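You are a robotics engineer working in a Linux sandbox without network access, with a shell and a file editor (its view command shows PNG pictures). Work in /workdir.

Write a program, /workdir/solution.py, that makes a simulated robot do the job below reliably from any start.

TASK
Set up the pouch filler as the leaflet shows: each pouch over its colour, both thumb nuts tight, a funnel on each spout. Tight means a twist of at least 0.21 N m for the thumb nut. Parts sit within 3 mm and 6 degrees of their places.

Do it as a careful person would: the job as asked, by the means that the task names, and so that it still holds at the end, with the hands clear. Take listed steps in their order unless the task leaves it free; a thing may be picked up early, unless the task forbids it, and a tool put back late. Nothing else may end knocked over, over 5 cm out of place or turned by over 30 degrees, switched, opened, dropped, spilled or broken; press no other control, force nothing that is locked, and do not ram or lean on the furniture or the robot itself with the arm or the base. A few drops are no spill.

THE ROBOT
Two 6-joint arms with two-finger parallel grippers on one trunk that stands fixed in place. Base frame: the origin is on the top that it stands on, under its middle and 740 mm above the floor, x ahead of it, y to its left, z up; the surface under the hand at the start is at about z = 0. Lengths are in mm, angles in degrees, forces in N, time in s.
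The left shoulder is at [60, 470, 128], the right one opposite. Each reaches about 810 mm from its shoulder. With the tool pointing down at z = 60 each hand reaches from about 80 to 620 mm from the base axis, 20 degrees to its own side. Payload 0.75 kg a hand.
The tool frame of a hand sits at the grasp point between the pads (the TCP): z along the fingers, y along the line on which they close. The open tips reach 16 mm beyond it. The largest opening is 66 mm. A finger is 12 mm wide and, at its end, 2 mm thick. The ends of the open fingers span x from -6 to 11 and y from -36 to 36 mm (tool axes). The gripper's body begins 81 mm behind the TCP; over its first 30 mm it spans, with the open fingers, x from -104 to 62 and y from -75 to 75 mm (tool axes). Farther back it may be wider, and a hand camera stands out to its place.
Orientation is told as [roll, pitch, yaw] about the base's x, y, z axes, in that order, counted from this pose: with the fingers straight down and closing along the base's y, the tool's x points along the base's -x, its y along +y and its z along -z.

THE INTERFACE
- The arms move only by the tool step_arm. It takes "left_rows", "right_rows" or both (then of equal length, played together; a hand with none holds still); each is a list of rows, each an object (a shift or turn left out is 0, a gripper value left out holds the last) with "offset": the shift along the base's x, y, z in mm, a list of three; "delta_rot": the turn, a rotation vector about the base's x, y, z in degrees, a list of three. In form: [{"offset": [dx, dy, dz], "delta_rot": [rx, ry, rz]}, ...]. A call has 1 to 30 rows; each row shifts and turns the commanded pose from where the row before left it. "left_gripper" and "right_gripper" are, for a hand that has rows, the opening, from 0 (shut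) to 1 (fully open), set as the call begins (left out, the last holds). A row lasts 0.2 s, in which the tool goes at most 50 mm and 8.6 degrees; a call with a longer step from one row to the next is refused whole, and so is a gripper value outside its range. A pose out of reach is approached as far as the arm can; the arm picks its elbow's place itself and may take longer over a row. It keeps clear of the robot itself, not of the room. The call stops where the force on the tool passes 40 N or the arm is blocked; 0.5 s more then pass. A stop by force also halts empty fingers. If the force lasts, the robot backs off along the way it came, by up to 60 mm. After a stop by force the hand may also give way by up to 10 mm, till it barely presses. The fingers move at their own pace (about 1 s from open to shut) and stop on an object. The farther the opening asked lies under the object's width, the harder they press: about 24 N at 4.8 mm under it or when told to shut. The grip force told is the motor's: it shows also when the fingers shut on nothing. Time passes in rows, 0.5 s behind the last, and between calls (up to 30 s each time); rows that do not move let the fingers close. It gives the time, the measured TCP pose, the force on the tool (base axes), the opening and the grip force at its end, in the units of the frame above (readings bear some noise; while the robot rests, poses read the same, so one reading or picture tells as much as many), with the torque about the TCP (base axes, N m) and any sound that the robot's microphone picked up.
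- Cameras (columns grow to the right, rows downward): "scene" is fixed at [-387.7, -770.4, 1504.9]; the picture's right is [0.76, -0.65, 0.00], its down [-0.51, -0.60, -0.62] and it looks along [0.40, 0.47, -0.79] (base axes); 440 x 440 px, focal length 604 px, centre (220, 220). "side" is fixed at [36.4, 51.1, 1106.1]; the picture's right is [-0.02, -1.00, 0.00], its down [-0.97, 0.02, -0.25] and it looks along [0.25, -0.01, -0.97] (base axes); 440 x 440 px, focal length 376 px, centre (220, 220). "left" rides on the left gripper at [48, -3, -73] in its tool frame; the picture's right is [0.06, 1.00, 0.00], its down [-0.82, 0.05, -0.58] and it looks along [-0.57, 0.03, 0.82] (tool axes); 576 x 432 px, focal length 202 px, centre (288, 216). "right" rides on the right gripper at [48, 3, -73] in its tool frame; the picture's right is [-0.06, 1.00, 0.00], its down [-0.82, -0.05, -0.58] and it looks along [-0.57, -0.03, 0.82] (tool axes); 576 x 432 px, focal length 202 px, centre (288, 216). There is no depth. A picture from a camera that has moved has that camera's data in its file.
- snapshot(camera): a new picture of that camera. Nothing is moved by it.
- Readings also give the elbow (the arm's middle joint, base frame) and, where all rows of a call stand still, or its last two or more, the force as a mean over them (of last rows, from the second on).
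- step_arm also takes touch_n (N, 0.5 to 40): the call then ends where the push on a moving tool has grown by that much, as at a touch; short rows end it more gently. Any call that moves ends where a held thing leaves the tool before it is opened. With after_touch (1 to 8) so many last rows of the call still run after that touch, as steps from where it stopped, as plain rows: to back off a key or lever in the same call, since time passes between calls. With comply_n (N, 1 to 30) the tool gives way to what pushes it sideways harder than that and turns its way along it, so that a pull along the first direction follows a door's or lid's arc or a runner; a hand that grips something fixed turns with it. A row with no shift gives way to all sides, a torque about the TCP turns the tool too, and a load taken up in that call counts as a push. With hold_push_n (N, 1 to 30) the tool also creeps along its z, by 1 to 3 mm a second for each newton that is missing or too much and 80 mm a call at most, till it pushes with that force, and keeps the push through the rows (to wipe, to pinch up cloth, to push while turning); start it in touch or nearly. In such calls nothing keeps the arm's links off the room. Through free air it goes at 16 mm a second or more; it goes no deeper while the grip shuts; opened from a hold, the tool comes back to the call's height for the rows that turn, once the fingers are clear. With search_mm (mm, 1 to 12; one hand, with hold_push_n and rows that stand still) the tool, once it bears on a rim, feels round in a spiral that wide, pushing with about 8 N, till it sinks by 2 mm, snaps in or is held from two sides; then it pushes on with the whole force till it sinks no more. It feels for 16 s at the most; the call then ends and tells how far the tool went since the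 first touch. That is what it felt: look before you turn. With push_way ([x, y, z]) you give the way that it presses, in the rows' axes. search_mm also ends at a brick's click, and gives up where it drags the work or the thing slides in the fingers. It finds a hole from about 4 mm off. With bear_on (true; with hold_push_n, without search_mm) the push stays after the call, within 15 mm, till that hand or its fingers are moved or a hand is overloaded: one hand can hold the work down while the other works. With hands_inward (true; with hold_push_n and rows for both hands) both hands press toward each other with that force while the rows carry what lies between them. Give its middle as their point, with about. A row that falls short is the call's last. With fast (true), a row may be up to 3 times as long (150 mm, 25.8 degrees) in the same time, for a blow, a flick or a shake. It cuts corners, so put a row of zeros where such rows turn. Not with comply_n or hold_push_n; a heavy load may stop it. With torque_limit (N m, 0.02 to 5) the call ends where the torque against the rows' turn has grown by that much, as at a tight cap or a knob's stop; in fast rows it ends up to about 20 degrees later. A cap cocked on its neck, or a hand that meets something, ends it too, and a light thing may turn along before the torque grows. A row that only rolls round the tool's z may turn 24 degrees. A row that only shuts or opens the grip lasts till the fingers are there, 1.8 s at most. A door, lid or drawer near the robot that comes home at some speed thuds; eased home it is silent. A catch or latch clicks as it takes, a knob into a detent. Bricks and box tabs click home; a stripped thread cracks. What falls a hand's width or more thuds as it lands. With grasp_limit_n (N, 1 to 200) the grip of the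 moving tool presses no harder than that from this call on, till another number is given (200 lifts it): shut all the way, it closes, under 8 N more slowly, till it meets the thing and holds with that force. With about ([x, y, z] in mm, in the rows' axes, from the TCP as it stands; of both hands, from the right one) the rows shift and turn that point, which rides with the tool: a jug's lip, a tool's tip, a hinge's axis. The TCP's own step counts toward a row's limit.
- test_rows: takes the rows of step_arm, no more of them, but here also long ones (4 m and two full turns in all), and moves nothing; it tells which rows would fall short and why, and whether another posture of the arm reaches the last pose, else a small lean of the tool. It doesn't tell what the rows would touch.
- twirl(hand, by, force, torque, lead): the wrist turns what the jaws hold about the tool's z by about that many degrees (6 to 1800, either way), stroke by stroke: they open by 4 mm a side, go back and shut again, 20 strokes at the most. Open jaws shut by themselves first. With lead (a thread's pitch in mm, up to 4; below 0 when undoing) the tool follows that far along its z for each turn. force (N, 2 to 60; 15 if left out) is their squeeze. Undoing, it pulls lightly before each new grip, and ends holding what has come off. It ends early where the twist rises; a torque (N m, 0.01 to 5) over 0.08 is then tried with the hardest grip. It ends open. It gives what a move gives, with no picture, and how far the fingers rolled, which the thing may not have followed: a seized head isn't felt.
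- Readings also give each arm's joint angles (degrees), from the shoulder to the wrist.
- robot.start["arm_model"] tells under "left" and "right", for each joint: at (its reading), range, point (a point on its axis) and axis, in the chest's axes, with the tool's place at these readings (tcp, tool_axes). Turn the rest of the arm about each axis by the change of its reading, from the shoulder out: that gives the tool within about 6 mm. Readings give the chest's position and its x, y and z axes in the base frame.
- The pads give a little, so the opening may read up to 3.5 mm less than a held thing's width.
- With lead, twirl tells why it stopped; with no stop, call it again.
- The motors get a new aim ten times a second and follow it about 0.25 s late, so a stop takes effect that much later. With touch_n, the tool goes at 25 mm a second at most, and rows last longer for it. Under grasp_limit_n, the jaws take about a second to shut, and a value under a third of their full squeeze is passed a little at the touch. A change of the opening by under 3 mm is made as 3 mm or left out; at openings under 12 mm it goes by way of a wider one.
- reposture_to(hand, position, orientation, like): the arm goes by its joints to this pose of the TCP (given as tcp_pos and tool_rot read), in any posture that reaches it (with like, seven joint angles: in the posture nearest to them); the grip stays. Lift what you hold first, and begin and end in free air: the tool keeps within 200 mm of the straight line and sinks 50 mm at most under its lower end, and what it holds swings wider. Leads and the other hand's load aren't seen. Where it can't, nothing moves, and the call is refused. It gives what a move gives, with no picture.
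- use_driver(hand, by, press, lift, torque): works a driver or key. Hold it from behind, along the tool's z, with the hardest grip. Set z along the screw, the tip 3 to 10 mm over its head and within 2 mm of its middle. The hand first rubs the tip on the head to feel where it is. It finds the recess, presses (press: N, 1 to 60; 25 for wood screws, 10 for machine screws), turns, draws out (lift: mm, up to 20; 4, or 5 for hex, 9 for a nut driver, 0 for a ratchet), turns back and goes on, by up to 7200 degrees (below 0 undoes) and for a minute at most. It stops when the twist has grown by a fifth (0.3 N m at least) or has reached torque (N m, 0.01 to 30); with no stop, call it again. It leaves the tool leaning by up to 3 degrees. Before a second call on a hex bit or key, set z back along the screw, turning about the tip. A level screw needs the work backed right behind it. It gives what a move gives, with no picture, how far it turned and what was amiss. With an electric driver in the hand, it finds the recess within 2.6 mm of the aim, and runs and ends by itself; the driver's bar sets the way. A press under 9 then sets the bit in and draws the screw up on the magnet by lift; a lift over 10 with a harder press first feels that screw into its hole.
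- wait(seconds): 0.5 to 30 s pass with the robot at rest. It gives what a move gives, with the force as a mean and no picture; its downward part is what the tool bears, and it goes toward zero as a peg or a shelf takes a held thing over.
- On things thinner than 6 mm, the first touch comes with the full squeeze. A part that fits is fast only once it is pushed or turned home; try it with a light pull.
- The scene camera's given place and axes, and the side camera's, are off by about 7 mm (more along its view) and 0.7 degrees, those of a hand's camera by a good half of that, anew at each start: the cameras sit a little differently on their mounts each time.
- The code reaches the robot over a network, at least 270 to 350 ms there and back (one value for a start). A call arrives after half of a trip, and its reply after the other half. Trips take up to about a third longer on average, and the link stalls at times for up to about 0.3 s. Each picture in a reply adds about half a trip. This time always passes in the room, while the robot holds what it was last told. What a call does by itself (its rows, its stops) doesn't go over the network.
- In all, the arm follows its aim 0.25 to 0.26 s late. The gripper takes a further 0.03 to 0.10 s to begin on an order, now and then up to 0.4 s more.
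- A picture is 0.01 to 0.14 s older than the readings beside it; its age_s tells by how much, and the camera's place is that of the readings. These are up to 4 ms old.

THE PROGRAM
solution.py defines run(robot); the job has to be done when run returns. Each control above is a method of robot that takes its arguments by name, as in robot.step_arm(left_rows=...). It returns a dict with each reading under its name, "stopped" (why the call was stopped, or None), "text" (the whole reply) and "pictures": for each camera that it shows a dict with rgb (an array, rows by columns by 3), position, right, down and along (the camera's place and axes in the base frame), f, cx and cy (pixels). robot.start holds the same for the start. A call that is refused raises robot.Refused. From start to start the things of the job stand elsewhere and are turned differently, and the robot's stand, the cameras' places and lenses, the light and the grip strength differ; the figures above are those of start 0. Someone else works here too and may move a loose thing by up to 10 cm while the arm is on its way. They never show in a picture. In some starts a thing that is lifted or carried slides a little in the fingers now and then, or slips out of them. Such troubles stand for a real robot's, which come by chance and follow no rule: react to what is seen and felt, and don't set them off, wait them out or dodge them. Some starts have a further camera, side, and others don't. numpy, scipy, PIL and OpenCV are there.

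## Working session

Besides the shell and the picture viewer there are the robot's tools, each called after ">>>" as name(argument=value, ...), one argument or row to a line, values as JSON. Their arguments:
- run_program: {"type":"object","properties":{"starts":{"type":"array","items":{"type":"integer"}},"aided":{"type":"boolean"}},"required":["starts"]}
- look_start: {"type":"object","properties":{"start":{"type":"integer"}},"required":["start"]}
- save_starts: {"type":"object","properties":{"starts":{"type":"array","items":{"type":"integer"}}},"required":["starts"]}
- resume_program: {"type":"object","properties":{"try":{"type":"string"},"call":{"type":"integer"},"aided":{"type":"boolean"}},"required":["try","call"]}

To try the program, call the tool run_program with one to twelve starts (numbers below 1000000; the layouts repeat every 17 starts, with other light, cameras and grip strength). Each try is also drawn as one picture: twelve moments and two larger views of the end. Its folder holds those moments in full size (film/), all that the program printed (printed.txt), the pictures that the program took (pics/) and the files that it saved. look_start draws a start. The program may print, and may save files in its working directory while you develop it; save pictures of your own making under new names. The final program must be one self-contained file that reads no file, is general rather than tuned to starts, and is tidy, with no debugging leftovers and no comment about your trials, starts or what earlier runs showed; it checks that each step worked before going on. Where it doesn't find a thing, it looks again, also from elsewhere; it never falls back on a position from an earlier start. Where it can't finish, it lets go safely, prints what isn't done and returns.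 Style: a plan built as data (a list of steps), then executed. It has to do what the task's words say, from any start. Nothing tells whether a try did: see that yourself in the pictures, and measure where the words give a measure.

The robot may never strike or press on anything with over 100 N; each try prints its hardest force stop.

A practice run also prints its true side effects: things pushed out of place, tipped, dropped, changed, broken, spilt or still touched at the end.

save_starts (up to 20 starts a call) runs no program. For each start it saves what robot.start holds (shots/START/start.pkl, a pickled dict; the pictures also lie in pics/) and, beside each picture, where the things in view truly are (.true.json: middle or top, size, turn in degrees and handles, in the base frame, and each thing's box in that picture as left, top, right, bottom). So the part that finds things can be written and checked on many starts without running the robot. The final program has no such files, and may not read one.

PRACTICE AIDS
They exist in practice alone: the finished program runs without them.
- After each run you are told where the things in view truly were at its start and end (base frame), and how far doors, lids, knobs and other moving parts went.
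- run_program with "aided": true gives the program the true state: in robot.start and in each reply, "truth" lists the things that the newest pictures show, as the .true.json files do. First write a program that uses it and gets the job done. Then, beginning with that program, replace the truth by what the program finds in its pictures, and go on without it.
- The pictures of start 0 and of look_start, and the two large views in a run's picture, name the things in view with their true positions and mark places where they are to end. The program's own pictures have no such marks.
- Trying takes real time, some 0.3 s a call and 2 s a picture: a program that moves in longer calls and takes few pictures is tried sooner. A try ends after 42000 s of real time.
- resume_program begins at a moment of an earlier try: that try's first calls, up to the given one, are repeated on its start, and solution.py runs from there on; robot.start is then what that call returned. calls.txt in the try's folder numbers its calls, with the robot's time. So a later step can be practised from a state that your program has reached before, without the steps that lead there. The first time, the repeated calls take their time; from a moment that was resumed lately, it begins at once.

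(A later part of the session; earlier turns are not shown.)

```bash
cd /workdir/dev; cat src/c_vision.py src/d_finding.py
```

```text
# ------------------------------------------------------------------------- pictures

def soft(values):
    return 1 / (1 + np.exp(-np.clip(values, -20, 20)))


def log_colours(rgb):
    """Brightness, and hue along magenta-green and along red-blue."""
    image = cv2.GaussianBlur(rgb.astype(np.float32), (0, 0), 0.7)
    red, green, blue = np.moveaxis(np.log(image + 8), -1, 0)
    return image.mean(2), red + blue - 2 * green, red - blue


def table_tone(pictures):
    """The table's brightness and hues to one camera: the commonest bright, greenish colour."""
    pixels = np.concatenate([np.stack(log_colours(p["rgb"]), -1)[:170:3, ::3].reshape(-1, 3)
                             for p in pictures])
    pixels = pixels[(pixels[:, 0] > 60) & (abs(pixels[:, 2]) < 0.6)]
    near = pixels[:, 1] < np.percentile(pixels[:, 1], 50)
    for _ in range(4):
        tone = np.median(pixels[near], 0)
        near = (abs(pixels[:, 1] - tone[1]) < 0.05) & (abs(pixels[:, 2] - tone[2]) < 0.15)
    return tone


def sample(image, pixels):
    maps = pixels.astype(np.float32)
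    return cv2.remap(image, maps[..., 0], maps[..., 1], cv2.INTER_LINEAR,
                     borderMode=cv2.BORDER_REPLICATE)


class View:
    """A hand camera's picture, sorted into colours, and where the camera was."""

    SPREAD = np.array([0.4, 0.4, 0.4, 0.08, 0.08, 0.08])

    def __init__(self, arm, picture, opening):
        self.arm, self.spread, self.error = arm, self.SPREAD, np.zeros(6)
        self.joints = arm.solve(read_camera(picture) @ inv(arm.given_mount))
        self.focal, self.centre = picture["f"], np.array([picture["cx"], picture["cy"]]) - 0.5
        self.size = np.array(picture["rgb"].shape[1::-1])
        self.fingers = [Thing("finger", FINGERS[sign], shift(y=sign * opening / 2), arm)
                        for sign in FINGERS]
        grey, magenta, red = log_colours(picture["rgb"])
        magenta, red = magenta - arm.tone[1], red - arm.tone[2]
        table = soft((0.09 - abs(magenta)) / 0.02) * soft((0.25 - abs(red)) / 0.04)
        lit = (table > 0.8) & (grey > 40)
        light = grey / (np.percentile(grey[lit], 60) if lit.sum() > 3000 else arm.tone[0])
        dark = soft((0.34 - light) / 0.025)
        colours = {"table": table * (1 - dark),
                   "pale": soft((magenta - 0.08) / 0.018) * soft((0.33 - abs(red)) / 0.04) * (1 - dark),
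                   "dark": dark * soft((0.5 - abs(red)) / 0.06) * soft((magenta + 0.3) / 0.06),
                   "blue": soft((-red - 0.6) / 0.08), "kale": soft((-magenta - 0.24) / 0.05),
                   "carrot": soft((red - 0.62) / 0.07) * soft((magenta + 0.15) / 0.05) * (1 - dark)}
        colours["white"] = colours["pale"] * soft((light - 0.87) / 0.03)
        self.colours = {name: (255 * share).astype(np.uint8) for name, share in colours.items()}
        self.image = np.dstack([picture["rgb"], np.clip(magenta, -0.5, 0.5) * grey]).astype(np.float32)
        self.locate()

    def locate(self):
        self.frames = self.arm.true_frames(self.joints)
        self.tool = nudged(self.frames[-1], self.error)
        self.camera = self.tool @ self.arm.mount

    def pose_of(self, thing):
        if thing.bearer:
            return self.tool @ np.diag([1, thing.squash, 1, 1]) @ thing.pose
        return thing.pose

    def project(self, points):
        local = (points - self.camera[:3, 3]) @ self.camera[:3, :3]
        depth = local[..., 2]
        return local[..., :2] / np.maximum(depth, 1)[..., None] * self.focal + self.centre, depth

    def open_area(self):
        """A mask of the picture's part that the gripper does not cover."""
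        mask = np.full(self.size[::-1], 255, np.uint8)
        for finger in self.fingers:
            for piece in finger.shape.pieces:
                pixels = self.project(carry(self.pose_of(finger), piece))[0]
                cv2.fillConvexPoly(mask, cv2.convexHull(pixels.astype(np.int32)), 0)
        mask[-25:] = 0
        return cv2.erode(mask, np.ones((9, 9)))

    def share(self, colour, pixels):
        return sample(self.colours[colour], pixels) / 255

    def outline(self, thing, others):
        """The thing's edge samples that stand out in this picture, and their outward normals."""
        pose, eye, shape = self.pose_of(thing), self.camera[:3, 3], thing.shape
        points, stretch = carry(pose, shape.samples[:, 0]), shape.samples[:, 1] @ pose[:3, :3].T
        faces = np.moveaxis(shape.samples[:, 2:] @ inv(pose[:3, :3]), 1, 0)
        facing = [((eye - points) * face).sum(1) > 0 for face in faces]
        pixels, depth = self.project(points)
        shown = (facing[0] != facing[1]) & (depth > 15)
        shown &= (pixels > 4).all(1) & (pixels < self.size - (5, 25)).all(1)
        index = np.flatnonzero(shown)
        for other in [thing] + [t for t in self.fingers + others if t is not thing]:
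            if len(index) and other.bearer in (None, self.arm):
                back = inv(self.pose_of(other))
                local_eye, local = carry(back, eye[None])[0], carry(back, points[index])
                miss = norm(np.cross(unit(local - local_eye), other.shape.middle - local_eye), axis=1)
                if other is thing:
                    hidden = shape.hides(local_eye, local, -0.05, shape.colours[index])
                    index = index[~hidden | shape.in_hole[index]]
                elif miss.min() < other.shape.radius + 2:
                    index = index[~other.shape.hides(local_eye, local, 1.5, shape.colours[index])]
        points, pixels = points[index], pixels[index]
        along = (self.project(points + stretch[index] / 100)[0] - pixels) * 100
        normals = unit(along[:, ::-1] * (-1, 1))
        outward = faces[0][index] + faces[1][index]
        normals *= np.sign(((self.project(points + outward / 100)[0] - pixels) * normals).sum(1))[:, None]
        return points, pixels, normals, np.minimum(norm(along, axis=1) / 5, 1), shape.colours[index]

    def match(self, thing, others, reach):
        """Looks for the thing's outline within reach pixels of where it is expected."""
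        points, pixels, normals, weights, colours = self.outline(thing, others)
        if not len(points):
            return None
        steps = np.arange(-np.ceil(reach) - 4.5, np.ceil(reach) + 2.6, 0.5)
        lines = pixels[:, None] + steps[:, None] * normals[:, None]
        own = np.zeros(lines.shape[:2])
        for colour in set(colours):
            own[colours == colour] = self.share(colour, lines[colours == colour])
        values = sample(self.image, lines)
        slope = np.pad(norm(values[:, 2:] - values[:, :-2], axis=2), ((0, 0), (1, 1)))
        inside = np.maximum.reduce([own[:, :-14], own[:, 4:-10], own[:, 6:-8]])
        border = np.pad(inside * (1 - own[:, 14:]), ((0, 0), (9, 5)))
        best = np.argmax(slope * border * np.exp(-0.5 * (steps / reach)**2), 1).clip(5, len(steps) - 6)
        rows, around = np.arange(len(best)), np.arange(-3, 4)
        peak = slope[rows[:, None], best[:, None] + around]
        peak = np.maximum(peak - peak.max(1, keepdims=True) / 2, 1e-9)
        offsets = steps[best] + (peak @ around) / peak.sum(1) / 2
        found = (border[rows, best] > 0.4) & (slope[rows, best] > 5)
        return Match(points, pixels + normals * offsets[:, None], normals, weights, found, offsets)


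Match = namedtuple("Match", "points pixels normals weights found offsets")


# ---------------------------------------------------------- fitting poses to pictures

def twists(axes, origin):
    """How points move, as (shift at the base origin, turn), under shifts along and turns about axes."""
    turns = np.radians(axes.T)
    return np.block([[axes, np.cross(origin, turns).T], [np.zeros((3, 3)), turns.T]])


def camera_twists(view):
    """The camera's motion under each of its arm's errors."""
    axes = np.radians([f[:3, axis] * sign for f, axis, sign
                       in zip(view.frames, (Z, Y, Y, X, Y, X), view.arm.signs)])
    joints = np.c_[np.cross([f[:3, 3] for f in view.frames[:6]], axes), axes].T
    return np.c_[joints, np.eye(6, 3), twists(view.tool[:3, :3], view.camera[:3, 3])]


def adjust(views, scene, spreads, reaches, fixed=(), arms=(), steady=False, offset=0.0):
    """Moves things, views and arm errors till the outlines lie on the pictures' edges.

    spreads tells how far each free thing may be off, along and about its pivot's axes, and
    the search begins offset spreads away. The fixed things only serve to locate the
    cameras, which steady keeps where they are.
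    """
    spreads = {**spreads, **{view: view.spread for view in views if not steady},
               **{arm: arm.SPREAD for arm in arms}}
    ends = np.cumsum([len(spread) for spread in spreads.values()])
    where = {owner: np.arange(end - len(spreads[owner]), end) for owner, end in zip(spreads, ends)}
    stiffness = np.concatenate(list(spreads.values())).astype(float)**-2
    guesses = {thing: (thing.pivot, thing.pose) for thing in spreads if isinstance(thing, Thing)}

    def place_things():
        for free, (pivot, guess) in guesses.items():
            free.pose = pivot @ nudged(np.eye(4), free.error) @ inv(pivot) @ guess

    for thing in guesses:
        thing.error = offset * spreads[thing]
    place_things()
    for reach in reaches:
        matches = []
        for view in views:
            for thing in [*guesses, *fixed, *(view.fingers if view.arm in arms else ())]:
                match = view.match(thing, scene, reach) if thing.bearer in (None, view.arm) else None
                if match and match.found.any():
                    match = Match(*[column[match.found] for column in match])
                    matches.append((view, thing, carry(inv(view.pose_of(thing)), match.points), match))
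        for scale in (reach / 2, reach / 4, reach / 6):
            normal = np.diag(stiffness)
            slope = stiffness * np.concatenate([owner.error for owner in spreads])
            for view, thing, local, match in matches:
                pose = view.pose_of(thing)
                points = carry(pose, local)
                pixels, depth = view.project(points)
                misses = ((pixels - match.pixels) * match.normals).sum(1)
                pull = np.c_[match.normals * view.focal, -((pixels - view.centre) * match.normals).sum(1)]
                pull = pull @ view.camera[:3, :3].T / depth[:, None]
                parts = {}
                if thing in where:
                    pivot = (view.tool if thing.bearer else np.eye(4)) @ guesses[thing][0]
                    parts[thing] = twists(pivot[:3, :3], pivot[:3, 3] + pivot[:3, :3] @ thing.error[:3])
                if view.arm in where:
                    parts[view.arm] = -camera_twists(view) * (np.arange(15) >= 9 * bool(thing.bearer))
                if view in where and not thing.bearer:
                    parts[view] = -twists(np.eye(3), view.tool[:3, 3])
                if parts:
                    index = np.concatenate([where[owner] for owner in parts])
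                    rows = np.c_[pull, np.cross(points, pull)] @ np.hstack(list(parts.values()))
                    noise = max(scale, 0.4 * thing.shape.rough)
                    weighted = rows.T * match.weights / (noise**2 + misses**2)
                    normal[np.ix_(index, index)] += weighted @ rows
                    slope[index] += weighted @ misses
            step = np.linalg.solve(normal, -slope)
            for owner in spreads:
                owner.error = owner.error + step[where[owner]]
            place_things()
            for view in () if steady else views:
                view.locate()


def support(views, scene, thing):
    """The share of the thing's visible outline that the pictures bear out, and that outline's size."""
    met = seen = 0.0
    for view in views:
        match = view.match(thing, scene, 1.5 + thing.shape.rough)
        if match:
            near = np.maximum(thing.shape.rough * view.focal / view.project(match.points)[1], 1.3)
            met += match.weights[match.found & (abs(match.offsets) < near)].sum()
            seen += match.weights.sum()
    return met / (seen + 1), seen


def refit(views, scene, thing, spread, good=0.7, tries=16):
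    """Fits one thing from ever other first guesses till its support is good; gives the best support."""
    guess, random, results = thing.pose, np.random.default_rng(0), []
    for attempt in range(tries):
        thing.pose = guess
        adjust(views, scene, {thing: spread}, (12, 7, 4, 2.5), steady=True,
               offset=random.uniform(-2, 2, 6) * (attempt > 0))
        share, size = support(views, scene, thing)
        results.append((share - 0.01 * norm(thing.error / spread), size, thing.pose))
        if share > good or size < 5 and not attempt:
            break
    share, size, thing.pose = max(results, key=lambda result: result[0])
    return share, size


# ------------------------------------------------------------------- finding things

CELL = 4.0
GRID = np.stack(np.meshgrid(np.arange(-40, 860, CELL), np.arange(-660, 780, CELL), indexing="ij"), -1)
LEVELS = np.array([8.0, 17, 30, 42, 54, 74, 94])
UPRIGHT = np.array([20, 20, 2, 0.02, 0.02, 15])
TUMBLED = np.array([20, 20, 4, 10, 10, 15])


def spread_of(thing):
    return UPRIGHT if tilt_of(thing.pose) < 3 else TUMBLED


def top_view(view, image, z):
    """The image laid onto the grid at height z, and how sharp it is there."""
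    corner = np.array([[CELL, 0, GRID[0, 0, 0]], [0, CELL, GRID[0, 0, 1]], [0, 0, z], [0, 0, 1]])
    lens = np.array([[view.focal, 0, view.centre[0]], [0, view.focal, view.centre[1]], [0, 0, 1]])
    warp = (lens @ inv(view.camera)[:3] @ corner)[:, [1, 0, 2]]
    laid = cv2.warpPerspective(image, warp, GRID.shape[1::-1], flags=cv2.INTER_LINEAR | cv2.WARP_INVERSE_MAP)
    rows, columns = np.ogrid[:GRID.shape[0], :GRID.shape[1]]
    depth = (warp[2, 0] * columns + warp[2, 1] * rows + warp[2, 2]).astype(np.float32)
    return laid.astype(np.float32) / 255, (depth > 20) * (200 / np.maximum(depth, 200))**2


def evidence(views, colour, levels):
    """For each level and cell: 1 where all pictures show the colour, -1 where they see through it."""
    votes, weights = np.zeros((2, len(levels)) + GRID.shape[:2], np.float32)
    for view in views:
        image = np.dstack([view.colours[colour], view.colours["table"], view.open_area()])
        for k, z in enumerate(levels):
            laid, sharpness = top_view(view, image, z)
            weight = sharpness * laid[..., 2]
            votes[k] += weight * (laid[..., 0] - 2 * laid[..., 1])
            weights[k] += weight
    return np.clip(votes / (weights + 0.02), -1, 1)


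def stencil(shape, pose, levels):
    """Weights that reward the shape's cross-sections and penalise a fringe around them."""
    half = int(norm(carry(pose, shape.corners)[:, :2], axis=1).max() / CELL) + 4
    steps = CELL * np.arange(-half, half + 1)
    points = np.stack(np.meshgrid(steps, steps, levels, indexing="ij"), -1)
    outside = np.moveaxis(shape.distance(carry(inv(pose), points)), -1, 0)
    inside = outside < 0
    covered = np.minimum.accumulate(outside[::-1])[::-1]
    fringe = (covered > 1) & (covered < 11) & (inside.sum((1, 2)) > 0)[:, None, None]
    return (inside / inside.sum() - 0.6 * fringe / fringe.sum()).astype(np.float32)


def guesses(views, shape, allowed, most, least=0.4):
    """The likeliest resting poses of a shape whose middle is in an allowed cell."""
    levels = LEVELS[LEVELS < shape.pieces[0][:, 2].max()]
    layers = evidence(views, shape.colour, levels)
    results = []
    for rest in shape.rests:
        rest = shift(*-carry(rest, shape.middle[None])[0, :2]) @ rest
        period = shape.period or (1 if tilt_of(rest) < 1 else 360)
        poses = spin(Z, np.arange(0, period, min(20, 800 / shape.radius))) @ rest
        scores = np.array([sum(cv2.filter2D(layer, -1, weights, borderType=cv2.BORDER_CONSTANT)
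                               for layer, weights in zip(layers, stencil(shape, pose, levels))
                               if weights.any()) for pose in poses])
        best = np.where(allowed, scores.max(0), -1)
        for _ in range(most):
            cell = np.unravel_index(best.argmax(), best.shape)
            if best[cell] > least:
                results.append((best[cell], shift(*GRID[cell]) @ poses[scores[:, cell[0], cell[1]].argmax()]))
            best[norm(GRID - GRID[cell], axis=-1) < 0.5 * shape.radius] = -1
    return [pose for _, pose in sorted(results, key=lambda result: -result[0])]


def overlap(thing, other):
    """Whether the thing's core lies inside the other thing."""
    core = carry(thing.pose, (thing.shape.corners + thing.shape.middle) / 2)
    inside = other.shape.distance(carry(inv(other.pose), core)) < 0
    return inside.mean() > 0.2


def find(views, scene, name, shape, count, allowed):
    """Up to count things of this shape that the pictures bear out and the scene still lacks."""
    scored = []
    taken = footprint([t for t in scene if t.shape.colour == shape.colour and not t.bearer], 0)
    for pose in guesses(views, shape, allowed & ~taken, count + 3):
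        thing = Thing(name, shape, pose)
        adjust(views, scene, {thing: spread_of(thing)}, (8, 5, 3, 2), steady=True)
        share, size = support(views, scene, thing)
        if share > 0.45 and size > 5:
            scored.append((share, thing))
    found = []
    for _, thing in sorted(scored, key=lambda item: -item[0]):
        if len(found) < count and not any(overlap(thing, other) for other in found):
            found.append(thing)
    return found


def footprint(things, margin):
    """The cells that lie under these things or within margin of them."""
    mask = np.zeros(GRID.shape[:2], np.uint8)
    for thing in things:
        cells = (carry(thing.pose, thing.shape.corners)[:, 1::-1] - GRID[0, 0, ::-1]) / CELL
        cv2.fillConvexPoly(mask, cv2.convexHull(cells.round().astype(np.int32)), 1)
    return distances(mask) <= margin


def distances(mask):
    """For each cell, how far it is to the nearest cell of the mask."""
    return cv2.distanceTransform((mask == 0).astype(np.uint8), cv2.DIST_L2, 5).clip(0, 999) * CELL


class Room:
    """The walls behind and beside the table, the leaflets before them, and unknown clutter."""

    TRUNK, CLUTTER_HIGH, LEAFLET_HIGH, LEAFLET_DEEP = 45, 112, 265, 193

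    def __init__(self, views):
        _, labels, sizes, _ = cv2.connectedComponentsWithStats(self.note_bare(views).astype(np.uint8))
        table = labels == 1 + sizes[1:, cv2.CC_STAT_AREA].argmax()
        self.back = GRID[table.sum(1) > 12, 0, 0].max()
        self.side = GRID[0, table.sum(0) > 25, 1].max()
        self.clutter = np.full(GRID.shape[:2], 999.0)
        self.leaflets = list(self.find_leaflets(table))

    def note_bare(self, views):
        """Notes where most pictures show the bare table; gives the cells where any does."""
        best, votes, weights = np.zeros((3,) + GRID.shape[:2], np.float32)
        for view in views:
            laid, sharpness = top_view(view, np.dstack([view.colours["table"], view.open_area()]), 0)
            weight = sharpness * laid[..., 1]
            best = np.maximum(best, laid[..., 0] * (weight > 0.08))
            votes += weight * laid[..., 0]
            weights += weight
        self.bare = votes > 0.45 * weights + 0.01
        return best > 0.7

    def find_leaflets(self, table):
        """A leaflet leans back from where the table ends well short of the wall."""
        ys, ends = GRID[0, :, 1], np.where(table, GRID[..., 0], 0).max(0)
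        short = (ends < self.back - 90) & (ends > self.back - 300)
        for columns in np.split(np.arange(len(ys)), np.flatnonzero(np.diff(short)) + 1):
            if short[columns[0]] and len(columns) > 20:
                slope, foot = siegelslopes(ends[columns], ys[columns])
                corners = [(foot + slope * y + x, y, z) for y in ys[columns[[0, -1]]] + (-8, 8) for x, z
                           in ((0, 0), (self.LEAFLET_DEEP, 0), (self.LEAFLET_DEEP, self.LEAFLET_HIGH))]
                yield Thing("leaflet", Shape(("pale", np.array(corners))), np.eye(4))

    def within(self, margin):
        return (GRID[..., 0] < self.back - margin) & (GRID[..., 1] < self.side - margin)

    def note_clutter(self, scene):
        self.bare |= footprint(scene, 28)
        rest = cv2.morphologyEx((~self.bare & self.within(25)).astype(np.uint8), cv2.MORPH_OPEN,
                                np.ones((6, 6)))
        self.clutter = distances(rest)
```

```bash
cd /workdir/dev; cat src/e_planning.py src/f_motion.py
```

```text
# ------------------------------------------------------------- grasps and free ways

Part = namedtuple("Part", "shape count turns grasps spares width opening squeeze entry")
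Move = namedtuple("Move", "cost arm thing pick place target")


def pinches(z, headings, leans, off_centre=0.0):
    """Tool poses, in a part's frame, that put the pads on its axis at height z."""
    return np.array([shift(z=z) @ spin(Z, heading) @ spin(Y, lean) @ FINGERS_DOWN
                     @ shift(off_centre) @ shift(*-PAD) for heading in headings for lean in leans])


def turns(step):
    return spin(Z, np.arange(0, 360, step))


NONE = np.zeros((0, 4, 4))
SPOUT_PINCHES = pinches(106, (80, 90, 100), range(-60, 1, 10)), pinches(106, (30, 60, 120, 150), range(-60, 61, 20))
PARTS = {
    "rack": Part(RACK, 1, turns(180), pinches(26, [90], range(-30, 31, 10)), NONE, 18.5, 38, 200, 50),
    "kale": Part(POUCHES["kale"], 2, turns(180), *SPOUT_PINCHES, 13, 38, 10, 75),
    "carrot": Part(POUCHES["carrot"], 2, turns(180), *SPOUT_PINCHES, 13, 38, 10, 75),
    "bridge": Part(BRIDGE, 1, turns(180), pinches(8, [0], range(-35, 36, 5)), NONE, 44, 58, 200, 45),
    "nut": Part(NUT, 2, turns(45), pinches(9.5, [22.5], [0], PAD[0]),
                pinches(11, [22.5], range(-50, 51, 10)), 28, 46, 200, 40),
    "funnel": Part(FUNNEL, 4, turns(15), pinches(47, [0], range(-100, 101, 10)), NONE, 52.6, 66, 200, 65)}
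HOVER = 55

ARM_BALLS = {1: np.array([(0, 0, z, 45) for z in (150, 225, 300)]),
             2: np.array([(x, 0, 0, 42) for x in range(0, 301, 60)])}
BODY_BALLS = [(48, 0, -88, 22), (-82, 0, -112, 31), (-45, 0, -118, 26), (0, 0, -135, 40), (0, 0, -170, 36),
              *[(0, y, -98, 25) for y in (-52, -26, 0, 26, 52)]]
FINGER_BALLS = np.concatenate([
    np.array(tip) + np.outer([0, 0.1, 0.22, 0.4, 0.65, 1], np.subtract(root, tip)) for tip, root in (
        ((9, 1, 16.7, 0), (9, 36, -37, 2)), ((9, 1, 16.7, 0), (21, 8, -46, 2)),
        ((-1.3, 1, 16, 0), (-26, 8, -57, 2)), ((-1.3, 2, 16, 0), (-21, 29, -57, 2)),
        ((4, 3, 10, 2), (-2, 19, -62, 24)))])


def hand_balls(opening, held=None):
    """Balls (x, y, z, radius) in the tool frame that cover the hand and what it holds."""
    finger = FINGER_BALLS + (0, opening / 2, 0, 0)
    balls = [BODY_BALLS, finger, finger * (1, -1, 1, 1)]
    if held:
        skin = carry(held.pose, held.shape.skin)
        balls.append(np.c_[skin, np.full(len(skin), 2)])
    return np.concatenate(balls)


def gaps_to(things, room, points, radii):
    """The least distance of each set of balls to the table, the room and each of the things."""
    x, y, z = np.moveaxis(points, -1, 0)
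    cells = ((points[..., :2] - GRID[0, 0]) / CELL).round().astype(int).clip(0, np.array(GRID.shape[:2]) - 1)
    clutter = np.maximum(room.clutter[cells[..., 0], cells[..., 1]], z - room.CLUTTER_HIGH)
    walls = np.minimum.reduce([room.back - x, room.side - y, np.hypot(x, y) - room.TRUNK, clutter])
    gaps = [(z - radii).min(-1), (walls - radii).min(-1)]
    for thing in things:
        corners = carry(thing.pose, thing.shape.corners)
        outside = np.maximum(corners.min(0) - points, points - corners.max(0)).max(-1) - radii
        near = outside < 40
        outside[near] = (thing.shape.distance(carry(inv(thing.pose), points[near]))
                         - np.broadcast_to(radii, near.shape)[near])
        gaps.append(outside.min(-1))
    return np.stack(gaps, -1)


def crowding(gaps, wanted):
    return (np.maximum(1 - gaps / wanted, 0)**2).sum(-1)


def leeway(joints):
    """How far the joints are from their limits and the wrist from the waist's axis; below 0 is too near."""
    lean, bend = np.radians(joints[..., 1:2]), np.radians(joints[..., 2:3])
    wrist = UPPER_ARM * np.sin(lean) + ELBOW_OFFSET * np.cos(lean) + FOREARM * np.sin(lean + bend)
    limits = np.minimum(joints - JOINT_LOW, JOINT_HIGH - joints)
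    return np.nan_to_num(np.concatenate([limits, (wrist - 100) / 5], -1), nan=-99)


class Planner:
    """Finds grasps and ways among the given things."""

    def __init__(self, room, things):
        self.room, self.things = room, [thing for thing in things if not thing.bearer]

    def without(self, thing):
        return Planner(self.room, [other for other in self.things if other is not thing])

    def gaps(self, arm, joints, hand):
        frames, balls = arm.true_frames(joints), {**ARM_BALLS, 6: hand}
        points = np.concatenate([carry(frames[link], balls[link][:, :3]) for link in balls], -2)
        radii = np.concatenate([balls[link][:, 3] for link in balls])
        gaps = gaps_to(self.things, self.room, points, radii)
        other_arm = (points[..., 1] * arm.side - radii).min(-1) + 290
        return np.concatenate([gaps, other_arm[..., None]], -1)

    def efforts(self, arm, tools, opening, height):
        """What it costs to come down from this height to each tool pose; infinite where it can't."""
        joints = np.stack([arm.joints_for(shift(z=z) @ tools) for z in np.linspace(0, height, 4)], -2)
        spare = leeway(joints).min(-2)
        fit = (spare.min(-1) > 0) & (abs(tools[..., 2, 1]) < 0.2) & (tools[..., 2, 2] < 0.1)
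        gaps = self.gaps(arm, joints[fit], hand_balls(opening)).min(-2)
        cost = (4 * crowding(gaps[:, 1:], 30) + crowding(spare[fit], 15) + 2 * (1 + tools[fit][:, 2, 2])
                + np.maximum(tools[fit][:, 2, 0], 0))
        costs = np.full(fit.shape, np.inf)
        costs[fit] = np.where(gaps.min(-1) > 1.2, cost, np.inf)
        return costs

    def options(self, arm, part, pose, grasps, height):
        """For each grasp, the cost and the tool pose of its best turn about the part's axis."""
        tools = pose @ part.turns[:, None] @ grasps
        costs = self.efforts(arm, tools, part.opening, height)
        return costs.min(0), tools[costs.argmin(0), np.arange(len(grasps))]

    def move(self, arms, thing, target, final=True):
        """The easiest way to take the thing to the target with one grasp, or None."""
        part, planner, moves = PARTS[thing.name], self.without(thing), []
        grasps = part.grasps if final else np.concatenate([part.grasps, part.spares])
        for arm in arms:
            taking, picks = planner.options(arm, part, thing.pose, grasps, HOVER)
            able = np.isfinite(taking)
            if able.any():
                putting, places = planner.options(arm, part, target, grasps[able], part.entry if final else 40)
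                costs = taking[able] + putting
                best = costs.argmin()
                moves.append(Move(costs[best], arm, thing, picks[able][best], places[best], target))
        return cheapest(moves)

    def can_take(self, arms, thing):
        return self.move(arms, thing, thing.pose, final=False) is not None

    def free_spots(self, thing, later):
        """Poses on the bare table where the thing could wait, the nearest and roomiest first."""
        others = self.without(thing).things + later.things
        spots = GRID[::8, ::8][(self.room.bare & self.room.within(60) & (GRID[..., 0] > 70))[::8, ::8]]
        spots = spots[(abs(spots[:, 1]) < 380) & (spots[:, 0] < 520)]
        shape = thing.shape
        level = thing.pose.copy() if tilt_of(thing.pose) > 60 else spin(Z, heading_of(thing.pose))
        level[:2, 3] = 0
        rests = [spin(Z, turn) @ rest for rest in (level, np.eye(4))[:1 + (tilt_of(level) > 1)]
                 for turn in range(0, 360 if tilt_of(rest) > 1 else max(shape.period, 1), 45)]
        poses = np.array([shift(*spot) @ rest for spot in spots for rest in rests])
        gaps = gaps_to(others, self.room, carry(poses, shape.skin), 0)[:, 1:]
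        costs = 3 * crowding(gaps, 40) + norm(poses[:, :2, 3] - thing.pose[:2, 3], axis=1) / 300
        clear = gaps.min(1) > 18
        return poses[clear][costs[clear].argsort()]

    def relay(self, arms, thing, target, later):
        """A move to a spot from which the thing can be taken to the target among the later things."""
        moves = []
        for spot in self.free_spots(thing, later)[:400] if self.can_take(arms, thing) else ():
            onward = later.move(arms, Thing(thing.name, thing.shape, spot), target)
            first = onward and self.move(arms, thing, spot, final=False)
            if first:
                moves.append(first._replace(cost=first.cost + onward.cost))
                if len(moves) == 12 or moves[-1].cost < 1:
                    break
        return cheapest(moves)

    def set_aside(self, arm, later):
        """A move that puts the held thing on the table, near the hand."""
        thing, part = arm.held, PARTS[arm.held.name]
        spots = self.free_spots(Thing(thing.name, thing.shape, arm.tool @ thing.pose), later)[:400]
        for spot in spots:
            costs, places = self.options(arm, part, spot, inv(thing.pose)[None], 40)
            if costs[0] < 4:
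                return Move(costs[0], arm, thing, None, places[0], spot)
        raise Trouble("no place to set the %s down was found" % thing.name)

    def route(self, arm, start, end, hand):
        """Joint waypoints from start to end that keep clear of everything, or None.

        They are the cheapest path through random postures, whose links are checked as needed.
        """
        least = np.minimum(self.gaps(arm, np.array([start, end]), hand).min(0) - 3, 12)
        random = np.random.default_rng(len(self.things))
        steps = random.normal(size=(700, 6)) * (80, 80, 0, 15, 15, 15) * random.random((700, 1))
        steps[:, 2] = random.random(700) * 220
        steps[:12] = np.outer(np.repeat(np.arange(1, 7), 2), (0, 0, 30, 0, 0, 0))
        anchors = arm.true_tool(np.array([start, end] * 350))
        nodes = arm.joints_for(np.array([nudged(anchor, step) for anchor, step in zip(anchors, steps)]))
        nodes = np.r_[[start, end], nodes[leeway(nodes).min(1) > 0]]
        gaps = self.gaps(arm, nodes, hand)
        nodes, crowded = [values[(gaps > least).all(1)][:120] for values in (nodes, crowding(gaps, 40))]
        lengths = norm((nodes[:, None] - nodes) * (1, 1, 1, 0.3, 0.5, 0.2), axis=-1)
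        costs = 10 + lengths * (1 + 20 * (crowded[:, None] + crowded))
        checked = np.eye(len(nodes), dtype=bool)
        while True:
            totals, after = dijkstra(costs, indices=1, return_predecessors=True, directed=False)
            if not np.isfinite(totals[0]):
                return None
            path = [0]
            while path[-1] != 1:
                path.append(after[path[-1]])
            links = [link for link in zip(path, path[1:]) if not checked[link]]
            if not links:
                return list(nodes[path[1:]])
            for i, j in links:
                gaps = self.gaps(arm, np.linspace(nodes[i], nodes[j], 4 + int(lengths[i, j] / 2)), hand)
                cost = 10 + lengths[i, j] * (1 + 40 * crowding(gaps, 40).mean())
                costs[i, j] = costs[j, i] = cost if (gaps > least).all() else np.inf
                checked[i, j] = checked[j, i] = True


def cheapest(moves):
    return min((move for move in moves if move and np.isfinite(move.cost)), key=lambda move: move.cost,
               default=None)


# --------------------------------------------------------------------------- moving

class Trouble(Exception):
    """A step did not go as planned and has to be taken up afresh."""


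class Arm(Chain):
    """Moves one arm.

    aim is the pose that it was last told, in terms of its readings; the soft joints rest
    SAG away from it, give or take half their PLAY. slip is what the newest picture showed
    the tool to be off from where the readings put it.
    """

    SAG = np.array([0, -0.8, -0.55, 0, 0, 0])
    PLAY = np.array([0.3, 1.2, 0.4, 0.25, 0.3, 0.25])

    def __init__(self, robot, hand):
        self.robot, self.hand = robot, hand
        self.aim = read_tool(robot.start, hand)
        super().__init__(1 if hand == "left" else -1,
                         inv(self.aim) @ read_camera(robot.start["pictures"][hand]))
        self.heading, self.slip = np.zeros(6), np.zeros(6)
        self.tone = self.held = self.hold = None
        self.note(robot.start)

    def note(self, reading):
        self.reading, self.opening = reading, reading[self.hand + "_gripper_width"]
        self.joints = self.solve(read_tool(reading, self.hand))

    @property
    def tool(self):
        return nudged(self.true_tool(self.joints), self.slip)

    def joints_at(self, goal):
        joints = self.joints_for(nudged(goal, -self.slip))
        if np.isnan(joints).any():
            raise Trouble("a pose is out of reach")
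        return joints

    def call(self, control, **arguments):
        try:
            self.note(control(**arguments))
        except self.robot.Refused as refusal:
            raise Trouble(str(refusal)) from None

    def play(self, poses, opening=None, **options):
        """Plays the poses as rows; tells whether a torque_limit ended them."""
        if opening is not None:
            options[self.hand + "_gripper"] = float(np.clip(opening / 66, 0, 1))
        for first in range(0, len(poses), 30):
            part = [self.aim, *poses[first:first + 30]]
            steps = [gap(a, b).tolist() for a, b in zip(part, part[1:])]
            rows = [{"offset": step[:3], "delta_rot": step[3:]} for step in steps]
            self.call(self.robot.step_arm, **{self.hand + "_rows": rows}, **options)
            self.aim = part[-1]
            why = self.reading["stopped"]
            if why:
                self.forget_aim()
                if "torque_limit" in options and "torque" in why:
                    return True
                raise Trouble(why)
        return False

    def steer(self, waypoints, pace, rest=1, **options):
        """Moves the aim through joint waypoints at up to pace mm a row, easing in and out."""
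        path = np.array([self.solve(self.aim), *waypoints])
        if np.isnan(path).any():
            raise Trouble("a pose is out of reach")
        fine = np.concatenate([np.linspace(a, b, 25) for a, b in zip(path, path[1:])])
        tools = self.frames(fine)[-1]
        turned = Rotation.from_matrix(tools[1:, :3, :3] @ tools[:-1, :3, :3].transpose(0, 2, 1)).magnitude()
        rows = np.maximum(norm(np.diff(tools[:, :3, 3], axis=0), axis=1) / pace, np.degrees(turned) / 7)
        done = np.r_[0, np.cumsum(rows + 1e-9)]
        count = int(done[-1]) + 1
        marks = np.cumsum([0.4] + [1] * count + [0.4]) if count > 1 else np.ones(1)
        joints = np.array([np.interp(marks / marks[-1] * done[-1], done, q) for q in fine.T]).T
        last = path[-1] - path[-2]
        self.heading = np.where(abs(last) > 0.02, np.sign(last), self.heading)
        poses = list(self.frames(joints)[-1])
        self.play(poses + poses[-1:] * rest, **options)

    def go(self, joints, pace=40.0, **options):
        """A free move to these joint readings."""
        self.steer([joints + self.SAG + self.PLAY / 2 * np.sign(joints - self.joints)], pace, **options)

    def reach(self, goal, pace=10.0, **options):
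        """A short move to a true tool pose that makes up for the joints' lag and play."""
        change = self.joints_at(goal) - self.joints
        change[abs(change) < 0.1 * self.PLAY] = 0
        change += self.PLAY / 2 * (np.sign(change) - self.heading) * (change != 0)
        self.steer([self.solve(self.aim) + change], pace, **options)

    def settle(self, goal, within=0.8, tries=4):
        """Reaches for the goal till the tool is close enough sideways; tells how far it is off."""
        for _ in range(tries):
            self.reach(goal)
            miss = gap(goal, self.tool)
            if norm(miss * (1, 1, 0.5, 1, 1, 1)) < within:
                break
        return miss

    def relax(self):
        """Sets the aim where the arm presses on nothing."""
        self.steer([self.joints + self.SAG], 10)
        self.heading = np.zeros(6)

    def rise(self, *heights):
        """Draws the tool straight up by way of these heights, as far as the arm reaches."""
        for goal in [shift(z=height) @ self.tool for height in heights]:
            if leeway(self.joints_for(goal)).min() > -8:
                self.reach(goal)

    def press(self, force, **options):
        """Lowers the tool till it bears with this force, then takes the force off."""
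        self.call(self.robot.step_arm, **{self.hand + "_rows": [{"offset": [0, 0, 0]}] * 8},
                  hold_push_n=force, push_way=[0, 0, -1], **options)
        self.forget_aim()

    def roll(self, degrees, pace, **options):
        """Turns the last joint alone; above 0 is the way that a screw goes in."""
        angles = np.linspace(0, degrees, int(np.ceil(abs(degrees) / pace)) + 1)[1:]
        return self.play(list(self.aim @ spin(Z, angles)), **options)

    @property
    def rolled(self):
        return self.joints[5] * self.signs[5]

    @property
    def twist(self):
        """The torque with which the hand turns a screw in, in N m."""
        return -read_tool(self.reading, self.hand)[:3, 2] @ self.reading[self.hand + "_wrist_torque"]

    def grip(self, opening, **options):
        self.play([self.aim] * 3, opening, **options)

    def forget_aim(self):
        """Sets the aim anew after a stop or a control that moves it by itself."""
        self.aim = self.frames(self.joints + self.SAG)[-1]
        turn = Rotation.from_matrix((self.aim @ inv(FINGERS_DOWN))[:3, :3]).as_euler("xyz", degrees=True)
        self.call(self.robot.reposture_to, hand=self.hand, position=self.aim[:3, 3].tolist(),
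                  orientation=turn.tolist(), like=self.reading[self.hand + "_joint angles"])
        self.heading = np.zeros(6)

    def picture(self):
        return self.robot.snapshot(camera=self.hand)["pictures"][self.hand]


def hand_pose(x, y, z, yaw=0.0, tilt=0.0, bearing=0.0):
    """Fingers down, turned by yaw, then tilted so that they point toward the bearing."""
    return shift(x, y, z) @ spin(Z, bearing) @ spin(Y, -tilt) @ spin(Z, yaw - bearing) @ FINGERS_DOWN


PARK = (330, 400, 300, 0, 0, 0)
SURVEY = [(330, 300, 300, -20, 0, 0), (330, 140, 260, 0, 0, 0), (410, 200, 300, 0, 25, 0),
          (400, 380, 300, 60, 15, 40), (360, 370, 320, 95, 0, 0), (330, 200, 230, 60, 20, 10),
          (190, 160, 300, 0, 0, 0), (340, 60, 240, -45, 35, -70), (260, 110, 280, -90, 0, 0),
          (220, 190, 280, -185, 0, 0), (400, 150, 260, -150, 15, -120), (390, 330, 300, -90, 0, 0)]


def station(arm, numbers):
    """The joint readings for a pose that is given for the left arm, mirrored for the right."""
    return arm.solve(hand_pose(*np.multiply(numbers, (1, arm.side, 1, arm.side, 1, arm.side))))
```

```bash
cd /workdir/dev; cat src/g_bench.py src/h_skills.py
```

```text
# ------------------------------------------------------- keeping track of the things

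FLAT = np.array([20, 20, 0.05, 0.02, 0.02, 10])
IN_HAND = np.array([3, 0.7, 3, 1.5, 6, 8])
STANDING = np.array([6, 6, 0.6, 0.02, 0.02, 5])
LYING = np.array([6, 6, 1.5, 5, 5, 5])
IN_SEAT = np.array([0.8, 0.8, 3, 3, 3, 0.5])
ON_STUD = np.array([0.5, 0.5, 3, 1, 1, 12])
LOCAL = np.array([2, 2, 2, 0.3, 0.3, 0.3])
KINDS = {"stand": (STAND, 1), "holder": (HOLDER, 1),
         **{name: (part.shape, part.count) for name, part in PARTS.items()}}


def doubt_of(thing):
    """How far a thing that has been seen may be off."""
    return STANDING if tilt_of(thing.pose) < 1 else LYING


class Bench:
    """Both arms, and where the things are. seated holds the poses of parts relative to the stand."""

    def __init__(self, robot):
        self.robot = robot
        self.arms = [Arm(robot, hand) for hand in ("left", "right")]
        self.scene, self.seated = [], {}
        self.room = self.stand = None
        self.busy = None

    @property
    def planner(self):
        return Planner(self.room, self.scene)

    def loose(self, name):
        return [thing for thing in self.scene if thing.name == name and thing not in self.seated]

    def travel(self, arm, joints, opening=None):
        """Takes the arm to these joint readings, around what stands in the way."""
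        if self.busy not in (None, arm):
            self.park()
        self.busy = arm
        way = [joints]
        if self.room:
            hand = hand_balls(max(arm.opening, opening or 0), arm.held)
            way = self.planner.route(arm, arm.joints, joints, hand)
            if way is None:
                raise Trouble("no free way was found for the %s arm" % arm.hand)
        for waypoint in way:
            if waypoint is way[-1] or abs(waypoint - arm.joints).max() > 1:
                arm.go(waypoint, 25 if arm.held else 40, opening=opening)

    def park(self):
        if self.busy:
            self.travel(self.busy, station(self.busy, PARK))
        self.busy = None

    def tour(self):
        """Pictures of the whole table from both hands."""
        views = []
        for arm in self.arms:
            pictures, arm.slip = [], np.zeros(6)
            for numbers in SURVEY:
                self.travel(arm, station(arm, numbers), 66)
                pictures.append(arm.picture())
            if arm.tone is None:
                arm.tone = table_tone(pictures)
            views += [View(arm, picture, arm.opening) for picture in pictures]
        self.park()
        return views

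    def first_survey(self):
        for arm in self.arms:
            arm.forget_aim()
            arm.go(station(arm, PARK), opening=66)
        return self.interpret(self.tour())

    def interpret(self, views):
        """Finds the arms' errors, the room and the things in the first pictures."""
        bridge = Thing("bridge", BRIDGE, guesses(views, BRIDGE, True, 1, -1)[0])
        self.scene = [bridge]
        adjust(views, self.scene, {bridge: FLAT}, (24, 20, 14, 10, 6, 4), arms=self.arms)
        self.room = Room(views)
        self.scene += self.room.leaflets
        for names, reaches in (("stand", "rack", "holder"), (5, 3, 2)), (PARTS, (3, 2, 2)):
            self.complete(views, names)
            spreads = {thing: FLAT if thing.shape.radius > 90 else spread_of(thing)
                       for thing in self.scene if thing.name in KINDS}
            adjust(views, self.scene, spreads, reaches, arms=self.arms)
        self.room.note_clutter(self.scene)
        return views

    def complete(self, views, names):
        """Looks for the things of these kinds that the scene lacks."""
        for name in names:
            shape, count = KINDS[name]
            lacking = count - sum(thing.name == name for thing in self.scene)
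            if lacking:
                self.scene += find(views, self.scene, name, shape, lacking, self.room.within(15))

    def survey_again(self):
        """Looks the whole table over, to learn what has moved and to find what is lost."""
        views = self.tour()
        if self.stand and refit(views, self.scene, self.stand, FLAT)[0] < 0.4:
            self.scene.remove(self.stand)
        self.complete(views, ["stand"])
        self.note_stand()
        for thing in [thing for thing in self.scene if thing.name in KINDS and thing is not self.stand]:
            if thing not in self.seated:
                refit(views, self.scene, thing, doubt_of(thing), tries=1)
            share, size = support(views, self.scene, thing)
            trace_survey(thing, share, size)  #D
            if share < (0.2 if thing in self.seated else 0.45) and size > 10:
                self.forget(thing)
        self.complete(views, KINDS)
        self.room.note_bare(views)
        self.room.note_clutter(self.scene)
        trace_scene(self)  #D

    def note_stand(self):
        """Lets the stand's x axis point to the robot's left, and the seated parts follow it."""
        self.stand = next(iter(self.loose("stand")), None)
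        if not self.stand:
            raise Trouble("the stand was not found")
        if self.stand.pose[1, 0] < 0:
            self.stand.pose = self.stand.pose @ spin(Z, 180)
        for thing, pose in self.seated.items():
            thing.pose = self.stand.pose @ pose

    def note_seated(self, thing):
        self.seated[thing] = inv(self.stand.pose) @ thing.pose

    def forget(self, thing):
        self.scene.remove(thing)
        self.seated.pop(thing, None)

    def look(self, arm, thing=None, spread=None):
        """Takes a picture and fits the hand's pose to it, with its load or with the given thing."""
        view = View(arm, arm.picture(), arm.opening)
        view.spread, view.error = LOCAL, arm.slip
        view.locate()
        if arm.held:
            self.check_hold(view, arm.held)
        fixed = [other for other in self.scene if other.name in KINDS and other is not thing and not other.bearer]
        spreads, guess = {thing: spread} if thing else {}, thing and thing.pose
        adjust([view], self.scene, spreads, (6, 4, 2.5, 2), fixed)
        if thing and support([view], self.scene, thing)[0] < 0.7:
            thing.pose = guess
            refit([view], self.scene, thing, spread, tries=8)
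        arm.joints, arm.slip = view.joints, view.error
        trace(self, view, thing, arm.held)  #D
        return view

    def confirm(self, view, things, complaint):
        """Raises Trouble unless the picture bears out these things' poses."""
        shares, sizes = np.transpose([support([view], self.scene, thing) for thing in things])
        if shares @ sizes < 0.42 * sizes.sum():
            raise Trouble(complaint)

    def check_hold(self, view, thing):
        """Follows a thing that has slid in the fingers."""
        thing.squash = min((view.arm.opening + 3.9) / 19.2, 1) if thing.name in POUCHES else 1
        before, kept = thing.pose, support([view], self.scene, thing)[0]
        if kept < (0.6 if thing.name in POUCHES else view.arm.hold - 0.15):
            share, size = refit([view], self.scene, thing, IN_HAND, min(view.arm.hold - 0.1, 0.75))
            if share < kept + 0.15 or size < 8:
                thing.pose = before
            view.arm.hold = min(view.arm.hold, max(share, kept, 0.7))
            print("   refit %.2f>%.2f" % (kept, share), thing.error.round(1) if thing.pose is not before else "kept")  #D


# --------------------------------------------------------------- picking and placing

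def above(pose, height):
    return shift(z=height) @ pose


def alike(shape, pose):
    """The poses in which the shape looks, and works, as in this one."""
    return pose @ turns(shape.period if shape.period > 45 else 1)


def closest(poses, pose):
    return poses[(poses[:, :3, :3] * pose[:3, :3]).sum((1, 2)).argmax()]


def goal_for(move, target):
    """The tool pose next to the planned one that brings the held thing to the target."""
    return closest(alike(move.thing.shape, target) @ inv(move.thing.pose), move.place)


def approach(bench, move):
    """Brings the open fingers around the move's thing, checking on the way that it is still there."""
    arm, thing = move.arm, move.thing
    grasp = inv(thing.pose) @ move.pick
    bench.travel(arm, arm.joints_at(above(move.pick, HOVER)), PARTS[thing.name].opening)
    for height, within in (HOVER, 2.5), (27, 2), (15, 1.2):
        arm.settle(above(thing.pose @ grasp, height), within, 2)
        bench.confirm(bench.look(arm, thing, doubt_of(thing)), [thing],
                      "the %s is no longer where it was seen" % thing.name)
    arm.reach(above(thing.pose @ grasp, 6))
    if norm(arm.settle(thing.pose @ grasp, 1, 3)[:3]) > 5:
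        raise Trouble("the fingers did not get around the " + thing.name)
    return grasp


def clasp(arm, name):
    arm.grip(0, grasp_limit_n=PARTS[name].squeeze)
    arm.grip(0)
    if not -5 < arm.opening - PARTS[name].width < 4:
        raise Trouble("the fingers missed the " + name)


def pick(bench, move):
    arm, thing = move.arm, move.thing
    grasp = approach(bench, move)
    clasp(arm, thing.name)
    print("  gripped", arm.opening, gap(thing.pose @ grasp, arm.tool)[:3].round(1), arm.reading[arm.hand + "_finger_force"])  #D
    thing.pose, thing.bearer = inv(arm.tool) @ thing.pose, arm
    thing.pose = shift(y=-(thing.pose @ grasp @ shift(*PAD))[Y, 3]) @ thing.pose
    arm.held, arm.hold = thing, 2
    arm.rise(15, HOVER)
    bench.look(arm)


def let_go(arm, name):
    """Opens the hand without pressing on anything, and draws it up a little."""
    arm.relax()
    if arm.held:
        arm.held.pose, arm.held.bearer, arm.held = arm.tool @ arm.held.pose, None, None
    arm.grip(min(PARTS[name].width + 14, 66))
    arm.rise(8, 17, 28)


def put_down(bench, move):
    """Sets the held thing on the table at the move's target."""
    arm, thing = move.arm, move.thing
    bench.travel(arm, arm.joints_at(above(goal_for(move, move.target), 40)))
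    bench.look(arm)
    for height in (20, 9, 2):
        arm.reach(above(goal_for(move, move.target), height))
    arm.press(3)
    let_go(arm, thing.name)
    thing.pose = closest(alike(thing.shape, move.target), thing.pose)
    bench.confirm(bench.look(arm, thing, doubt_of(thing)), [thing],
                  "the %s did not stay where it was set down" % thing.name)
    arm.rise(HOVER - 28)


def is_caught(arm):
    """Whether the held part stays put when the hand tries to shift it sideways."""
    start = arm.tool
    moved = []
    for step in (4, -4):
        arm.reach(shift(y=step) @ start)
        moved.append(arm.tool[Y, 3])
    arm.relax()
    return moved[0] - moved[1] < 3


def insert(arm, goal, depth):
    """Lowers the held part into a seat whose mouth is depth above the goal; tells whether it went in."""
    def say(tag):  #D
        print("    " + tag, gap(goal, arm.tool)[:3].round(1), end="")  #D
    arm.settle(above(goal, depth + 5), 0.8, 4)
    say("over")  #D
    for height in np.linspace(depth, 3, int(depth / 9) + 2):
        arm.reach(above(goal, height))
        if gap(goal, arm.tool)[Z] > height + 5:
            break
    if arm.held.name in POUCHES and height == 3:
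        arm.settle(above(goal, height), 0.8, 3)
    say("z%.0f" % height)  #D
    for search, slack in ({}, 3), ({"search_mm": 6}, 7):
        arm.press(3 if arm.held.name in POUCHES else 6, **search)
        say("search" if search else "press")  #D
        if is_caught(arm) if arm.held.name == "nut" else gap(goal, arm.tool)[Z] < slack:
            print()  #D
            return True
    print()  #D
    return False


def seat(bench, move, depth):
    """Sets the held part into its seat on the stand and lets go of it."""
    arm, thing, entry = move.arm, move.thing, PARTS[move.thing.name].entry
    bench.travel(arm, arm.joints_at(above(goal_for(move, move.target), entry)))
    for _ in range(3):
        for height in (entry, depth + 12):
            arm.settle(above(goal_for(move, move.target), height), 2, 2)
            view = bench.look(arm)
            bench.confirm(view, [bench.stand, *bench.seated], "the stand is no longer where it was seen")
        if insert(arm, goal_for(move, move.target), depth):
            let_go(arm, thing.name)
            return
        arm.rise(10, 20)
    raise Trouble("the %s did not go into its seat" % thing.name)


def sits(bench, arm, thing, target, leniency=0.0):
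    """Measures a part that the hand has just left; tells whether it sits at the target.

    A pouch stands free in its pocket. The other parts are located by their seats once they are down.
    """
    target = thing.pose = closest(alike(thing.shape, target), thing.pose)
    view = bench.look(arm, thing, STANDING if thing.name in POUCHES else ON_STUD if thing.name == "nut" else IN_SEAT)
    arm.rise(HOVER - 28)
    miss = gap(target, thing.pose)
    print("  result", miss.round(1))  #D
    if support([view], bench.scene, thing)[0] < 0.45:
        refit([view], bench.scene, thing, np.full(6, 6.0))
        bench.confirm(view, [thing], "the %s is not in its seat" % thing.name)
        return False
    if thing.name in POUCHES:
        return norm(miss[:2]) < 1.8 + leniency and abs(miss[5]) < 3 + 2 * leniency
    if abs(miss[Z]) > 3.5 or norm(miss[3:5]) > 4:
        return False
    thing.pose = closest(alike(thing.shape, target), thing.pose)
    return True


def snug_up(arm, idle):
    """Turns a nut that has met its seat on in small steps; gives the twist that it then has borne."""
    opening, twists = arm.opening, [0.0]
    while len(twists) < 10:
        arm.roll(2, 2)
        twists.append(arm.twist - idle)
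        if np.mean(twists[-2:]) > TWIST_AIM or arm.opening > opening + 0.6:
            break
    print("  twists", np.round(twists, 2), "idle %.2f" % idle, arm.opening - opening)  #D
    return np.convolve(twists, [0.5, 0.5]).max()


def screw_down(arm):
    """Turns the nut between the open fingers stroke by stroke till it is tight."""
    idle = []
    for _ in range(14):
        arm.roll(-45 * int((arm.rolled + 166) / 45), 23)
        clasp(arm, "nut")
        if not arm.roll(min(142 - arm.rolled, 270), 9, torque_limit=0.15):
            idle.append(arm.twist)
        elif snug_up(arm, np.clip(np.median(idle or [0.04]), 0, 0.12)) > TWIST_ENOUGH:
            print("  strokes", len(idle))  #D
            return
        arm.relax()
        arm.grip(PARTS["nut"].opening)
    raise Trouble("the nut did not get tight")


TWIST_AIM, TWIST_ENOUGH = 0.3, 0.24
```

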